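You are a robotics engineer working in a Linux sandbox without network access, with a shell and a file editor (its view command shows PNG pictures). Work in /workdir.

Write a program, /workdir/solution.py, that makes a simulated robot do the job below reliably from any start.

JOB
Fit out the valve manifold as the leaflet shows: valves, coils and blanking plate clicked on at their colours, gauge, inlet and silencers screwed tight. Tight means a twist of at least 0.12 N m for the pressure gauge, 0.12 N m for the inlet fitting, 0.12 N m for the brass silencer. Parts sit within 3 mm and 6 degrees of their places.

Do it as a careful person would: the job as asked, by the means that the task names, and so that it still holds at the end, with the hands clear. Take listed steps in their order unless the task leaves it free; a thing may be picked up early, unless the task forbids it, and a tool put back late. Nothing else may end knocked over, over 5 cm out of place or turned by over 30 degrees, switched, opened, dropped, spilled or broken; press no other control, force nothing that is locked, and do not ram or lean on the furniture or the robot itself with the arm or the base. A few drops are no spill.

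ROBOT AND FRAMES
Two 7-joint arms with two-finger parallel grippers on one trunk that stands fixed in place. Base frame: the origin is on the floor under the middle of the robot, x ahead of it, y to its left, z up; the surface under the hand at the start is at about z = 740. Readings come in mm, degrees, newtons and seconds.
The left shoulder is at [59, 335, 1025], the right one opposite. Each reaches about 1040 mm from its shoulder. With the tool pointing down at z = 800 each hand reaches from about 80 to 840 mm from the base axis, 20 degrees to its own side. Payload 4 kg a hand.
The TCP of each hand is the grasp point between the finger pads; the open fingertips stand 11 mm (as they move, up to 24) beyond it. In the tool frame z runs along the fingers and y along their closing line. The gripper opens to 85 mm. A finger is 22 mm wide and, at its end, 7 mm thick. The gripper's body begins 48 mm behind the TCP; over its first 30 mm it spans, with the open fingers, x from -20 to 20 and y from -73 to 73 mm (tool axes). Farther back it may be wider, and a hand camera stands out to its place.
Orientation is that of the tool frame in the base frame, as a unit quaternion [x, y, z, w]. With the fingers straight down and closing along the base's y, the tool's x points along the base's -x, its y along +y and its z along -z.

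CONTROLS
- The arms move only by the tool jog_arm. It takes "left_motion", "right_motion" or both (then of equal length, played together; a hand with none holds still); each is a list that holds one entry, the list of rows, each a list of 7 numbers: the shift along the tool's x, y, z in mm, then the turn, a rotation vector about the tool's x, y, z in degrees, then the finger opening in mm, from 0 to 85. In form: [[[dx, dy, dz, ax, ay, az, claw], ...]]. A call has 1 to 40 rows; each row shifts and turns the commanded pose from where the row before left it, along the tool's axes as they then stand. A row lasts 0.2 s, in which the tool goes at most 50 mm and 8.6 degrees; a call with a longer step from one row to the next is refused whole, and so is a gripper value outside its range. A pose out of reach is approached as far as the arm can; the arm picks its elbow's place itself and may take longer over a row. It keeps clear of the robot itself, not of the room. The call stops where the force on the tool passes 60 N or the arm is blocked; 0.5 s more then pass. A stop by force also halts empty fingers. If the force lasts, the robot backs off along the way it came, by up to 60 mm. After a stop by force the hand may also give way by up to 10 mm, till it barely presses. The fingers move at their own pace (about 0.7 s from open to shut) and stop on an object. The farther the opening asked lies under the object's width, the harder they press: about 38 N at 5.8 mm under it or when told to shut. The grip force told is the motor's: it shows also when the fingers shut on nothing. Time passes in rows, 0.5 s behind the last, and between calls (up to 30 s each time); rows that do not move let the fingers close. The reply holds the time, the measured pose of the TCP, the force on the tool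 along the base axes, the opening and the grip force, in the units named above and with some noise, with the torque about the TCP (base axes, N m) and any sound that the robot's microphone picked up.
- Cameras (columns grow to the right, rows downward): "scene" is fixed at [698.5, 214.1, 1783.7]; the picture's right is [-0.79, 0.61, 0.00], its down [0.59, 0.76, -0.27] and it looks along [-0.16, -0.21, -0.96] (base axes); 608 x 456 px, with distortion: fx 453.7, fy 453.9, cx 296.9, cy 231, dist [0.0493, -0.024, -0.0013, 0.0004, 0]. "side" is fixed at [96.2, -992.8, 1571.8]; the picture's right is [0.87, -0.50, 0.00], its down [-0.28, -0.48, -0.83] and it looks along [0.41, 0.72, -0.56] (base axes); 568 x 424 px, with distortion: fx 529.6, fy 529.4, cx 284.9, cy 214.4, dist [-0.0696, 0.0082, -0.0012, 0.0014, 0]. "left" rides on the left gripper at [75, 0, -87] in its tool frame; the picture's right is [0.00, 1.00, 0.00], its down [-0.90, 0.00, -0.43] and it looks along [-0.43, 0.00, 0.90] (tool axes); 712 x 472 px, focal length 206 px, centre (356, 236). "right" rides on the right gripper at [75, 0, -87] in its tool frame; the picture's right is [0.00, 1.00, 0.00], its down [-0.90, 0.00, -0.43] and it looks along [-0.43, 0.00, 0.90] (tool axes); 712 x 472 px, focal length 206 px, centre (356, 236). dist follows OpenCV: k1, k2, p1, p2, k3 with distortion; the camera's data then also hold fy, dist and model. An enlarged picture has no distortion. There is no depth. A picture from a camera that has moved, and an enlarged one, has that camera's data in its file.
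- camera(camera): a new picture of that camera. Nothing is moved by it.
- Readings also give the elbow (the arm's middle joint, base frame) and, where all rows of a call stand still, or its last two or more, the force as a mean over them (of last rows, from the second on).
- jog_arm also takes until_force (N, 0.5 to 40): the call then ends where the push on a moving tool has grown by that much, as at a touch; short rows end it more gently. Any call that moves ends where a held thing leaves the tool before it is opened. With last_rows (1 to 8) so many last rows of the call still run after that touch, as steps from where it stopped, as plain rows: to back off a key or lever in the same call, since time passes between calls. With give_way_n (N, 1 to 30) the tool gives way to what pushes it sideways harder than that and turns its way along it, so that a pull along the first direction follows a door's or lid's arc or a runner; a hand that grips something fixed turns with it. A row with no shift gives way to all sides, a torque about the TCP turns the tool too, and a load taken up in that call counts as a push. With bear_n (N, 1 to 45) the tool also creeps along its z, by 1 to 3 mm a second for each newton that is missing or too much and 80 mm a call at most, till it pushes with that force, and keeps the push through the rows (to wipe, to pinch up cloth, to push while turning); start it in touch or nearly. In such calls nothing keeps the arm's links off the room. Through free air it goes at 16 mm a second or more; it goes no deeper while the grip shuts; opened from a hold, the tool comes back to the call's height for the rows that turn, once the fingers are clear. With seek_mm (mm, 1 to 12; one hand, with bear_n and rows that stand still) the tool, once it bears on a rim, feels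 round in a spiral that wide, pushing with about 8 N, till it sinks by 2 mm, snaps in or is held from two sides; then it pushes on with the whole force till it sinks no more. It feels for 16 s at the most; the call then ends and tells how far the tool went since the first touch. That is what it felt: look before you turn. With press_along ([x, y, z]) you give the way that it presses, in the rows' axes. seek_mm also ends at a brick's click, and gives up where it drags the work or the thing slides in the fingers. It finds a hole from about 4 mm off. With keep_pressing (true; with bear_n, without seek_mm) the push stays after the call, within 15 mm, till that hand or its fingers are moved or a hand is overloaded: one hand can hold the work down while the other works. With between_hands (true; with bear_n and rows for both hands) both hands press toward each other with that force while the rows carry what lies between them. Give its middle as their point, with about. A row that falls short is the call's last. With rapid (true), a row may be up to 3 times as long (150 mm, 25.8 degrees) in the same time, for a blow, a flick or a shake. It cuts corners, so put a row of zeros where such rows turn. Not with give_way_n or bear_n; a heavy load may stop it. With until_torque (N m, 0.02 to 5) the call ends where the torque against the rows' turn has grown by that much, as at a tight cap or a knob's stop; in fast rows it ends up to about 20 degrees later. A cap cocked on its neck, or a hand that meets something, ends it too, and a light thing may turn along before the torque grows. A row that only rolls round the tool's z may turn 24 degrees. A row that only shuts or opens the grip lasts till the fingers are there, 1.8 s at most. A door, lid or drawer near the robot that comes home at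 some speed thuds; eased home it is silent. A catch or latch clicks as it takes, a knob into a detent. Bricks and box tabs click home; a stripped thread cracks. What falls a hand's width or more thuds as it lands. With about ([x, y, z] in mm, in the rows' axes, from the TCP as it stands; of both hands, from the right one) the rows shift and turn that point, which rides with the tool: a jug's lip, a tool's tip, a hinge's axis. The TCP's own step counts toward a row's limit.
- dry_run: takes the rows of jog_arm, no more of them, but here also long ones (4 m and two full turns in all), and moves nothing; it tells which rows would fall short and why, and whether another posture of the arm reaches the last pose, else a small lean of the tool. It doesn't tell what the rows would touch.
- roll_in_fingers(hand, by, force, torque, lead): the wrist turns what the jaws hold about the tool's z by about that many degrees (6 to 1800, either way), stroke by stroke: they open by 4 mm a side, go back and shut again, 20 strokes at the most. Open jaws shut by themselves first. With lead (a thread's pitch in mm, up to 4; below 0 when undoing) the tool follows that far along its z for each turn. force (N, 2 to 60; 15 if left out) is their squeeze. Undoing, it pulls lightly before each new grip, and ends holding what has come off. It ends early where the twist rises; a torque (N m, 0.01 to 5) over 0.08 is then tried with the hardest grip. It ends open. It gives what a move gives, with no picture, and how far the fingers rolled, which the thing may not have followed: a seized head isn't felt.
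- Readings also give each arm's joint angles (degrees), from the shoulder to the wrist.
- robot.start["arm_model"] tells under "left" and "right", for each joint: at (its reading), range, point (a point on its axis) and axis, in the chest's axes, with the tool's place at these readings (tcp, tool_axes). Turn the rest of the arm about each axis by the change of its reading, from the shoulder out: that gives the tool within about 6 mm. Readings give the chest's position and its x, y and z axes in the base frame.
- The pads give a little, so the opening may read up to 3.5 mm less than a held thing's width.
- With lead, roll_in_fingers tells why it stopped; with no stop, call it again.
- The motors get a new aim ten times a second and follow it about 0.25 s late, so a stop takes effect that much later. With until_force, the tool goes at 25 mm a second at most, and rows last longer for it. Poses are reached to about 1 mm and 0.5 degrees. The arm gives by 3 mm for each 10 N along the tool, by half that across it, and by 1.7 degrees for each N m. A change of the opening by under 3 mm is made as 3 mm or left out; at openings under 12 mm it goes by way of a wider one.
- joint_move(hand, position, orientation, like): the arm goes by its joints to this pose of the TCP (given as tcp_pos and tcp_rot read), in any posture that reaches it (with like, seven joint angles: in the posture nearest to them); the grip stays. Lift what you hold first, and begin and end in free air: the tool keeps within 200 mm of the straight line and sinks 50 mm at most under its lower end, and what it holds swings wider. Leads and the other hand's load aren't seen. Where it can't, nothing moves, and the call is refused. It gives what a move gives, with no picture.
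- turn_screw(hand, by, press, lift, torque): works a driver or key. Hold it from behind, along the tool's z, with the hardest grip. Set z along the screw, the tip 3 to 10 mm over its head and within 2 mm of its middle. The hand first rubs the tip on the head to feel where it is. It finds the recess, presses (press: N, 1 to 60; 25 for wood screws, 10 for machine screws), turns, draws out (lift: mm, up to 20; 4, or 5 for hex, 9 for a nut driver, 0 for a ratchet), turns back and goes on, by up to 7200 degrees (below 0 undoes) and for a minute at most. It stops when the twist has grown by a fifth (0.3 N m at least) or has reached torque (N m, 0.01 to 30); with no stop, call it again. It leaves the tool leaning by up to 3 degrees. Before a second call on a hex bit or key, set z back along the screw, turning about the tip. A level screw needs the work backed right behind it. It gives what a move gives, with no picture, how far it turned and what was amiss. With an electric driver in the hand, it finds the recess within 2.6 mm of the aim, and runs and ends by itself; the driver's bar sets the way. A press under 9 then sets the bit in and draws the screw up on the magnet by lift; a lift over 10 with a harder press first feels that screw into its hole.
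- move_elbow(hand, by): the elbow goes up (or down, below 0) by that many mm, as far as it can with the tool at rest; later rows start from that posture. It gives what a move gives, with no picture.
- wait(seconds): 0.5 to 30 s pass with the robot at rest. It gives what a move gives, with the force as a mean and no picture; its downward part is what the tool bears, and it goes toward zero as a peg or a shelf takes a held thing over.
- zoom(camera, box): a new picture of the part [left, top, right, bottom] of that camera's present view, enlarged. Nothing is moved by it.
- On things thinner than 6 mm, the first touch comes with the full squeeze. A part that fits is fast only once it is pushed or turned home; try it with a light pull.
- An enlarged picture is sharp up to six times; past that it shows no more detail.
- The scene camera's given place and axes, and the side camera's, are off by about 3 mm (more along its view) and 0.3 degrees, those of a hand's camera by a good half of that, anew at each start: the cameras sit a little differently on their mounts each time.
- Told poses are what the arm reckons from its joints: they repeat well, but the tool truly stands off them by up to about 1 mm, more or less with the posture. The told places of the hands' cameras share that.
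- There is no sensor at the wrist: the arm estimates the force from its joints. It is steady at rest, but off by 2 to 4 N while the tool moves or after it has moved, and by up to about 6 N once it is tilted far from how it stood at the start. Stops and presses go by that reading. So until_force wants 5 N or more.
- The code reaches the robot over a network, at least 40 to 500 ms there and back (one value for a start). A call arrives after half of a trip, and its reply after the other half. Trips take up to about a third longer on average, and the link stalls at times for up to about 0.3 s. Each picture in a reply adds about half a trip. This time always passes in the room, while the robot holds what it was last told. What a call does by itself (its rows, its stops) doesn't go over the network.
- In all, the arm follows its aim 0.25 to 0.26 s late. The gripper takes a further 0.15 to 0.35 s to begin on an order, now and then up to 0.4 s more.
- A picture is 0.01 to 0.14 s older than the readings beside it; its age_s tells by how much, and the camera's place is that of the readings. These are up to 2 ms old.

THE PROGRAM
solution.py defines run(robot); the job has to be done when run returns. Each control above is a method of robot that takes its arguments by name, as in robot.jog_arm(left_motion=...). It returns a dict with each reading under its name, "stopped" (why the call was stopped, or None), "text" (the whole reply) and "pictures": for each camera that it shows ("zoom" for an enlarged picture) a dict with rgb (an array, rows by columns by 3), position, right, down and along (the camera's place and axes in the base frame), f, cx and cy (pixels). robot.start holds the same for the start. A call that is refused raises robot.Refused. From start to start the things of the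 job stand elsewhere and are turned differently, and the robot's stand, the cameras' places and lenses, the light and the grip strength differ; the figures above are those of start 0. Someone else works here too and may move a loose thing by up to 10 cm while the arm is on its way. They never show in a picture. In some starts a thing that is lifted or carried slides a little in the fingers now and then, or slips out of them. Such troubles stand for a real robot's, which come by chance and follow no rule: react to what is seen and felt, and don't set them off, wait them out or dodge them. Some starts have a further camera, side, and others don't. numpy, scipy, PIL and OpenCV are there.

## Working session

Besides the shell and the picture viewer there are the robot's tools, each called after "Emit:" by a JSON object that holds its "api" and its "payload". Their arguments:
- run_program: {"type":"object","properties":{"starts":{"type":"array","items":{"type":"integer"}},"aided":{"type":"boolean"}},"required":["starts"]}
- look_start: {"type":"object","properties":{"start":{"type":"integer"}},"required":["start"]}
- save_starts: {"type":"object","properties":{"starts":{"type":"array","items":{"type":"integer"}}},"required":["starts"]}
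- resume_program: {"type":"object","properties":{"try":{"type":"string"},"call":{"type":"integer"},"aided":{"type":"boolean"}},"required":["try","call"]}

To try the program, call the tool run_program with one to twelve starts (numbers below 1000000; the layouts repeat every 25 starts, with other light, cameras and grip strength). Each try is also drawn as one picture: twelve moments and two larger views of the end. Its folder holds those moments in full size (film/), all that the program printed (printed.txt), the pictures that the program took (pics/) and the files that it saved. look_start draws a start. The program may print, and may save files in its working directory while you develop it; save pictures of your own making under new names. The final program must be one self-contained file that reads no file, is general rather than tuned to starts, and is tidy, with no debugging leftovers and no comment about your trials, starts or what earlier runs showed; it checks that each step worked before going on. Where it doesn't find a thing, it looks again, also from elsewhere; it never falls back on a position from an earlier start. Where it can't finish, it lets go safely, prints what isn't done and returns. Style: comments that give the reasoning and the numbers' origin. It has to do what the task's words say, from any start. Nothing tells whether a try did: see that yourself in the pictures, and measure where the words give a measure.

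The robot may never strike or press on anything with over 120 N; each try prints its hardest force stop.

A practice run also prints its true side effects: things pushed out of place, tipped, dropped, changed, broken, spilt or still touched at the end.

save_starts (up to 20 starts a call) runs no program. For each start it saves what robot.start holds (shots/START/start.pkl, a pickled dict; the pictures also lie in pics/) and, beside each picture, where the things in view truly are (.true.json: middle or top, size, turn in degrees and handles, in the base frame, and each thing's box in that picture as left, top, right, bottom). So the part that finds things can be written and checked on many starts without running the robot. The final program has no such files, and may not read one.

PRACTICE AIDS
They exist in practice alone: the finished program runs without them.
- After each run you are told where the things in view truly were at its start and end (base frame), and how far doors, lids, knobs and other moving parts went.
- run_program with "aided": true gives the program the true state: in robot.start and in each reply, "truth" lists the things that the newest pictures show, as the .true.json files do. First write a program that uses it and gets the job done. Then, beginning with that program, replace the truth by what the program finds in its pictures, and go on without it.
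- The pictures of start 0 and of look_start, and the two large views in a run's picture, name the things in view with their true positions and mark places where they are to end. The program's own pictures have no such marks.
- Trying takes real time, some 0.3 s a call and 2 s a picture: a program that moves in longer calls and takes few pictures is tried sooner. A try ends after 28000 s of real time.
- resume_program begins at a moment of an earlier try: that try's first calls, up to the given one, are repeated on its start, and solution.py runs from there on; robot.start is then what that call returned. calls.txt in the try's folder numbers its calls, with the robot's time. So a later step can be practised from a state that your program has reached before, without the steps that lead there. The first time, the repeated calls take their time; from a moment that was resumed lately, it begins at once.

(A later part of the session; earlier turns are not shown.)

```bash
cd /workdir && ls && cat dev/lib1.py && echo ------- && tail -n 80 solution.py
```

```text
dev
pics
runs
shots
solution.py
src
start0
v
import numpy as np, time, pickle
from scipy.spatial.transform import Rotation
np.set_printoptions(precision=2,suppress=True,linewidth=200)
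X,Y,Z=np.eye(3); T00=time.time()
def unit(v): v=np.asarray(v,float); return v/np.linalg.norm(v,axis=-1,keepdims=True)
def pose(R=np.eye(3),p=(0,0,0)):
    T=np.eye(4); T[:3,:3]=R; T[:3,3]=p; return T
def turn(ax,a): return pose(Rotation.from_rotvec(unit(ax)*np.radians(a)).as_matrix())
def shift(*p): return pose(p=np.ravel(p))
def inv(T): return pose(T[:3,:3].T,-T[:3,:3].T@T[:3,3])
def apply(T,P): return np.asarray(P,float)@T[:3,:3].T+T[:3,3]
def frame(z,y,p=(0,0,0)):
    z=unit(z); y=np.asarray(y,float); y=unit(y-z*(y@z)); return pose(np.column_stack([np.cross(y,z),y,z]),p)
DOWN=frame(-Z,Y)
def tip(w): return 11+np.sqrt(57.15**2-(w/2-4.9)**2)-43.2
class Arm:
    def __init__(s,robot,side):
        s.robot,s.side=robot,side
        m=robot.start['arm_model'][side] if 'arm_model' in robot.start else MODEL[side]
        C=pose(np.array(robot.start['chest axes']).T,robot.start['chest position'])
        s.q0=np.radians(m['at']); s.lim=np.radians(m['range'])
        s.pts=apply(C,m['point']); s.axes=unit(np.array(m['axis'])@C[:3,:3].T)
        s.T0=C@pose(np.array(m['tool_axes']).T,m['tcp'])
        s.take(robot.start); s.aim=s.T.copy(); s.claw=s.width
    def take(s,r):
        s.r=r; k=s.side+'_'
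        s.T=pose(Rotation.from_quat(r[k+'tcp_rot']).as_matrix(),r[k+'tcp_pos']); s.width=r[k+'width']; s.F=np.array(r[k+'contact_force']); s.q=np.radians(r[k+'joint angles']); s.tau=np.array(r[k+'torque'])
        return r
    def fk(s,q):
        n=len(q); R=np.tile(np.eye(3),(n,1,1)); t=np.zeros((n,3)); P=[];A=[]
        for j in range(7):
            P.append(R@s.pts[j]+t); A.append(R@s.axes[j])
            K=np.cross(np.eye(3),s.axes[j]); a=(q[:,j]-s.q0[j])[:,None,None]
            R=R@(np.eye(3)+np.sin(a)*K+(1-np.cos(a))*(K@K)); t=P[-1]-R@s.pts[j]
        T=np.tile(np.eye(4),(n,1,1)); T[:,:3,:3]=R@s.T0[:3,:3]; T[:,:3,3]=R@s.T0[:3,3]+t
        return T,np.stack(P,1),np.stack(A,1)
    def ik(s,goal,q,steps=40):
        q=q.copy(); lo,hi=s.lim.T
        for i in range(steps):
            T,P,A=s.fk(q)
            e=np.hstack([(goal[:,:3,3]-T[:,:3,3])/300,Rotation.from_matrix(goal[:,:3,:3]@T[:,:3,:3].transpose(0,2,1)).as_rotvec()])
            J=np.concatenate([np.cross(A,T[:,None,:3,3]-P)/300,A],2).transpose(0,2,1)
            Ji=J.transpose(0,2,1)@np.linalg.inv(J@J.transpose(0,2,1)+2e-3*np.eye(6))
            g=np.maximum(lo+0.5-q,0)-np.maximum(q-hi+0.5,0); g[:,2]+=0.3*(np.radians(-40)-q[:,2])
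            g*=0.5*(i<steps-8)
            d=(Ji@(e[...,None]-J@g[...,None]))[...,0]+g
            d/=np.maximum(1,np.abs(d).max(1,keepdims=True)/0.5)
            q=np.clip(q+d,lo,hi)
        ok=np.abs(e).max(1)<0.004
        return q,np.where(ok,np.degrees(np.minimum(q-lo,hi-q).min(1)),-1)
    def posture(s,T):
        seeds=np.radians([[0,40,-40,80,q5,q6,q7] for q7 in(-120,0,120) for q5,q6 in((25,60),(25,-40))])
        q,m=s.ik(np.tile(T,(len(seeds),1,1)),seeds)
        sc=np.minimum(m,15)-np.degrees(np.abs(q-s.q)).max(1)*0.02-1000*(m<0)-np.maximum(np.degrees(np.abs(q[:,4]))-90,0)
        i=sc.argmax(); return q[i],m[i]
    def swing(s,T):
        q,m=s.posture(T)
        r=s.take(s.robot.joint_move(hand=s.side,position=T[:3,3].tolist(),orientation=Rotation.from_matrix(T[:3,:3]).as_quat().tolist(),like=np.degrees(q).tolist()))
        s.aim=T.copy(); s.say('swing like %s m %.0f'%(np.degrees(q).round(),m)); return r
    def say(s,what):
        E=inv(s.aim)@s.T
        print('%.1f/%.0f'%(s.r['t'],time.time()-T00),s.side,what,'| p',s.T[:3,3],'err',s.T[:3,3]-s.aim[:3,3],Rotation.from_matrix(E[:3,:3]).as_rotvec(degrees=True),'F',s.F,'tau',s.tau,'w',s.width,s.r[s.side+'_finger_force'],'q',np.degrees(s.q).round(),s.r['stopped'],extra(s.r))
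    def jog(s,rows,**kw):
        return s.take(s.robot.jog_arm(**{s.side+'_motion':[[[float(x) for x in r] for r in rows]]},**kw))
    def line(s,T,claw=None,v=30,w=8,still=0,**kw):
        if claw is not None: s.claw=claw
        rv=Rotation.from_matrix(s.aim[:3,:3].T@T[:3,:3]).as_rotvec(degrees=True); d=T[:3,3]-s.aim[:3,3]
        n=max(1,int(np.ceil(max(np.linalg.norm(d)/v,np.linalg.norm(rv)/w))))
        rows=[[*((s.aim[:3,:3]@Rotation.from_rotvec(rv*k/n,degrees=True).as_matrix()).T@d/n),*(rv/n),s.claw] for k in range(n)]+[[0]*6+[s.claw]]*still
        r=s.jog(rows,**kw); s.aim=T.copy(); s.say('line')
        if r['stopped'] or kw: s.aim=s.T.copy()
        return r
    def grip(s,w):
        s.claw=w; r=s.jog([[0]*6+[w]]); s.say('grip %s'%w); return r
def extra(r):
    skip=('t','stopped','text','pictures','truth','chest position','chest axes')
    return {k:v for k,v in r.items() if k not in skip and "stopped" not in k and not any(k.endswith(e) for e in('tcp_pos','tcp_rot','contact_force','_torque','_width','finger_force','joint angles','_elbow','mean force',"tool's z of"))}
def proj(c,P):
    d=np.asarray(P,float)-c['position']; z=d@c['along']
    return np.stack([c['cx']+c['f']*(d@c['right'])/z,c['cy']+c['f']*(d@c['down'])/z],-1)
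CAMR=np.array([[0,1,0],[-0.903,0,-0.43],[-0.43,0,0.903]])
def handcam(a):
    r,d,al=CAMR@a.T[:3,:3].T
    return dict(position=apply(a.T,[75,0,-87]),right=r,down=d,along=al,f=206.4,cx=356,cy=236,size=(712,472))
LOG={}
def snap(robot,name,cam,P,k,names=()):
    if isinstance(cam,Arm): c=handcam(cam); cn=cam.side; w,h=712,472
    else: c=PICS[cam]; cn=cam; h,w=c['rgb'].shape[:2]
    u,v=proj(c,P); bw,bh=w/k/2,h/k/2
    u=np.clip(u,bw,w-bw); v=np.clip(v,bh,h-bh)
    r=robot.zoom(camera=cn,box=[int(u-bw),int(v-bh),int(u+bw),int(v+bh)])
    LOG[name]=dict(r['pictures']['zoom'],truth=r.get('truth'),T=cam.T.copy() if isinstance(cam,Arm) else None)
    pickle.dump(LOG,open('log.pkl','wb'))
    print('   snap',name,[(t['name'],t['centre'],t['yaw'],t['tilt'],t['foot_top_z']) for t in r.get('truth',[]) if np.linalg.norm(np.array(t['centre'])-P)<50])
    return r
PICS={}
-------
            Ji=J.transpose(0,2,1)@np.linalg.inv(J@J.transpose(0,2,1)+2e-3*np.eye(6))
            g=np.maximum(lo+0.5-q,0)-np.maximum(q-hi+0.5,0); g[:,2]+=0.3*(np.radians(-40)-q[:,2])
            g*=0.5*(i<steps-8)
            d=(Ji@(e[...,None]-J@g[...,None]))[...,0]+g
            d/=np.maximum(1,np.abs(d).max(1,keepdims=True)/0.5)
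            q=np.clip(q+d,lo,hi)
        ok=np.abs(e).max(1)<0.004
        return q,np.where(ok,np.degrees(np.minimum(q-lo,hi-q).min(1)),-1)
    def posture(s,T):
        seeds=np.radians([[0,40,-40,80,q5,q6,q7] for q7 in(-120,0,120) for q5,q6 in((25,60),(25,-40))])
        q,m=s.ik(np.tile(T,(len(seeds),1,1)),seeds)
        sc=np.minimum(m,15)-np.degrees(np.abs(q-s.q)).max(1)*0.02-1000*(m<0)-np.maximum(np.degrees(np.abs(q[:,4]))-90,0)
        i=sc.argmax(); return q[i],m[i]
    def swing(s,T):
        q,m=s.posture(T)
        r=s.take(s.robot.joint_move(hand=s.side,position=T[:3,3].tolist(),orientation=Rotation.from_matrix(T[:3,:3]).as_quat().tolist(),like=np.degrees(q).tolist()))
        s.aim=T.copy(); s.say('swing like %s m %.0f'%(np.degrees(q).round(),m)); return r
    def say(s,what):
        E=inv(s.aim)@s.T
        print('%.1f/%.0f'%(s.r['t'],time.time()-T00),s.side,what,'| p',s.T[:3,3],'err',s.T[:3,3]-s.aim[:3,3],Rotation.from_matrix(E[:3,:3]).as_rotvec(degrees=True),'F',s.F,'tau',s.tau,'w',s.width,s.r[s.side+'_finger_force'],'q',np.degrees(s.q).round(),s.r['stopped'],extra(s.r))
    def jog(s,rows,**kw):
        return s.take(s.robot.jog_arm(**{s.side+'_motion':[[[float(x) for x in r] for r in rows]]},**kw))
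    def line(s,T,claw=None,v=30,w=8,still=0,**kw):
        if claw is not None: s.claw=claw
        rv=Rotation.from_matrix(s.aim[:3,:3].T@T[:3,:3]).as_rotvec(degrees=True); d=T[:3,3]-s.aim[:3,3]
        n=max(1,int(np.ceil(max(np.linalg.norm(d)/v,np.linalg.norm(rv)/w))))
        rows=[[*((s.aim[:3,:3]@Rotation.from_rotvec(rv*k/n,degrees=True).as_matrix()).T@d/n),*(rv/n),s.claw] for k in range(n)]+[[0]*6+[s.claw]]*still
        r=s.jog(rows,**kw); s.aim=T.copy(); s.say('line')
        if r['stopped'] or kw: s.aim=s.T.copy()
        return r
    def grip(s,w):
        s.claw=w; r=s.jog([[0]*6+[w]]); s.say('grip %s'%w); return r
def extra(r):
    skip=('t','stopped','text','pictures','truth','chest position','chest axes')
    return {k:v for k,v in r.items() if k not in skip and "stopped" not in k and not any(k.endswith(e) for e in('tcp_pos','tcp_rot','contact_force','_torque','_width','finger_force','joint angles','_elbow','mean force',"tool's z of"))}
def proj(c,P):
    d=np.asarray(P,float)-c['position']; z=d@c['along']
    return np.stack([c['cx']+c['f']*(d@c['right'])/z,c['cy']+c['f']*(d@c['down'])/z],-1)
CAMR=np.array([[0,1,0],[-0.903,0,-0.43],[-0.43,0,0.903]])
def handcam(a):
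    r,d,al=CAMR@a.T[:3,:3].T
    return dict(position=apply(a.T,[75,0,-87]),right=r,down=d,along=al,f=206.4,cx=356,cy=236,size=(712,472))
LOG={}
def snap(robot,name,cam,P,k,names=()):
    if isinstance(cam,Arm): c=handcam(cam); cn=cam.side; w,h=712,472
    else: c=PICS[cam]; cn=cam; h,w=c['rgb'].shape[:2]
    u,v=proj(c,P); bw,bh=w/k/2,h/k/2
    u=np.clip(u,bw,w-bw); v=np.clip(v,bh,h-bh)
    r=robot.zoom(camera=cn,box=[int(u-bw),int(v-bh),int(u+bw),int(v+bh)])
    LOG[name]=dict(r['pictures']['zoom'],truth=r.get('truth'),T=cam.T.copy() if isinstance(cam,Arm) else None)
    pickle.dump(LOG,open('log.pkl','wb'))
    print('   snap',name,[(t['name'],t['centre'],t['yaw'],t['tilt'],t['foot_top_z']) for t in r.get('truth',[]) if np.linalg.norm(np.array(t['centre'])-P)<50])
    return r
PICS={}
def run(robot):
    A=Arm(robot,'right'); L=Arm(robot,'left')
    truth={}
    def note(r):
        for t in r.get('truth',[]): truth[(t['name'],tuple(t['centre']))]=t
    note(robot.start)
    def shot(name,a,box):
        r=robot.zoom(camera=a.side,box=box); note(r)
        LOG[name]=dict(r['pictures']['zoom'],T=a.T.copy(),side=a.side,w=a.width)
    for a,y in ((L,230),(A,-270)):
        a.line(shift(590,y,1120)@turn(Y,-8)@DOWN,v=45,still=1)
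    for a in (L,A):
        shot('survey_'+a.side,a,[156,0,556,265])
    for a,y in ((L,330),(A,-350)):
        a.line(shift(380,y,900)@DOWN,v=45,still=1)
        shot('fingers_'+a.side,a,[236,220,476,379])
    for i,t in enumerate(sorted(truth.values(),key=lambda t:t['centre'][1])):
        if t['name'] in('rod end','blue cap','leaflet'): continue
        c=np.array(t['centre']); a=L if c[1]>0 else A
        if a is L and A.T[1,3]>-300: A.line(shift(380,-350,950)@DOWN,v=45)
        tilt=0 if c[0]<600 else 20
        a.line(shift(c+[0,0,20])@turn(Y,-tilt)@DOWN@shift(0,0,-90),v=45,still=1)
        u,v=proj(handcam(a),c); shot('part%d_%s'%(i,t['name']),a,[int(u-89),int(v-59),int(u+89),int(v+59)])
        LOG['part%d_%s'%(i,t['name'])]['truth']=t
    LOG['survey_left']['all']=list(truth.values())
    pickle.dump(LOG,open('log.pkl','wb'))
```

```bash
cd /workdir && cat dev/meas.py dev/mont.py dev/showlog.py; echo; wc dev/*; ls runs; ls shots; ls shots/0 shots/0/pics
```

```text
import numpy as np, cv2, pickle
def proj(c,P):
    d=np.asarray(P,float)-c['position']; z=d@c['along']
    return np.stack([c['cx']+c['f']*(d@c['right'])/z,c['cy']+c['f']*(d@c['down'])/z],-1)
def ray(c,u,v):
    d=c['along']+c['right']*(u-c['cx'])/c['f']+c['down']*(v-c['cy'])/c['f']; return d/np.linalg.norm(d)
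def onz(c,u,v,z):
    d=ray(c,u,v); return c['position']+d*(z-c['position'][2])/d[2]
def tri(obs):
    A=np.zeros((3,3)); b=np.zeros(3)
    for c,u,v in obs:
        d=ray(c,u,v); M=np.eye(3)-np.outer(d,d); A+=M; b+=M@c['position']
    return np.linalg.solve(A,b)
def ortho(c,O,ex,ey,w,h,res,grid=10):
    O,ex,ey=map(lambda v:np.array(v,float),(O,ex,ey))
    u,v=np.meshgrid(np.arange(int(w*res))/res-w/2,np.arange(int(h*res))/res-h/2)
    uv=proj(c,O+u[...,None]*ex+v[...,None]*ey).astype(np.float32)
    im=cv2.remap(c['rgb'],uv[...,0],uv[...,1],cv2.INTER_CUBIC).copy()
    if grid:
        o=im.copy()
        for k in range(-50,51):
            x=int(round((k*grid+w/2)*res)); y=int(round((k*grid+h/2)*res))
            cv2.line(o,(x,0),(x,9999),(255,0,255),1); cv2.line(o,(0,y),(9999,y),(255,0,255),1)
            cv2.putText(im,str(k*grid),(x+1,10),0,0.35,(255,255,0),1); cv2.putText(im,str(k*grid),(0,y-1),0,0.35,(255,255,0),1)
        im=cv2.addWeighted(im,0.75,o,0.25,0)
    return im
def save(n,im): cv2.imwrite(n,im[...,::-1])
import sys
from PIL import Image, ImageDraw
def mont(out,files,cols=3,scale=1.0,rot=0):
    ims=[Image.open(f).convert('RGB') for f in files]
    w=max(i.width for i in ims); h=max(i.height for i in ims); w=int(w*scale); h=int(h*scale)
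    rows=(len(ims)+cols-1)//cols
    W=Image.new('RGB',(cols*w,rows*h))
    for i,im in enumerate(ims):
        im=im.resize((int(im.width*scale),int(im.height*scale)),Image.LANCZOS)
        if rot: im=im.rotate(rot)
        ImageDraw.Draw(im).text((3,3),files[i].split('/')[-1],fill=(255,0,255))
        W.paste(im,((i%cols)*w,(i//cols)*h))
    W.save(out)
if __name__=='__main__':
    mont(sys.argv[1],sys.argv[5:],int(sys.argv[2]),float(sys.argv[3]),int(sys.argv[4]))
import pickle,sys,glob
from PIL import Image
sys.path.insert(0,'/workdir/dev'); from mont import mont
d=sorted(glob.glob('/workdir/runs/*'))[-1] if sys.argv[1]=='last' else glob.glob('/workdir/runs/'+sys.argv[1]+'*')[0]
log=pickle.load(open(d+'/log.pkl','rb')); fs=[]
for k,v in log.items():
    if len(sys.argv)>4 and not any(a in k for a in sys.argv[4:]): continue
    Image.fromarray(v['rgb']).save(f'/workdir/v/m_{k}.png'); fs.append(f'/workdir/v/m_{k}.png')
mont('/workdir/v/a.png',fs,int(sys.argv[2]),float(sys.argv[3]))

   37   120  2159 dev/lib0.py
   96   284  5956 dev/lib1.py
   27    62  1351 dev/meas.py
    1   180  1470 dev/model.py
   15    42   707 dev/mont.py
    9    37   527 dev/showlog.py
  185   725 12170 total
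002_start0
003_start0
004_start0
005_start0
006_start0
007_start0
008_start0
009_start0
010_start0
011_start0
011_start1
011_start10
011_start11
011_start2
011_start3
011_start4
011_start5
011_start6
011_start7
011_start8
011_start9
0
1
10
11
12
2
3
4
5
6
7
8
9
shots/0:
pics
start.pkl

shots/0/pics:
000_left.json
000_left.png
000_left.true.json
000_right.json
000_right.png
000_right.true.json
000_scene.json
000_scene.png
000_scene.true.json
000_side.json
000_side.png
000_side.true.json
```

```bash
cd /workdir && sed -i 's/s.claw=s.width$/s.claw=min(s.width,85)/' dev/lib1.py solution.py && grep -n "s.claw=min" dev/lib1.py solution.py
```

```text
dev/lib1.py:24:        s.take(robot.start); s.aim=s.T.copy(); s.claw=min(s.width,85)
solution.py:24:        s.take(robot.start); s.aim=s.T.copy(); s.claw=min(s.width,85)
```

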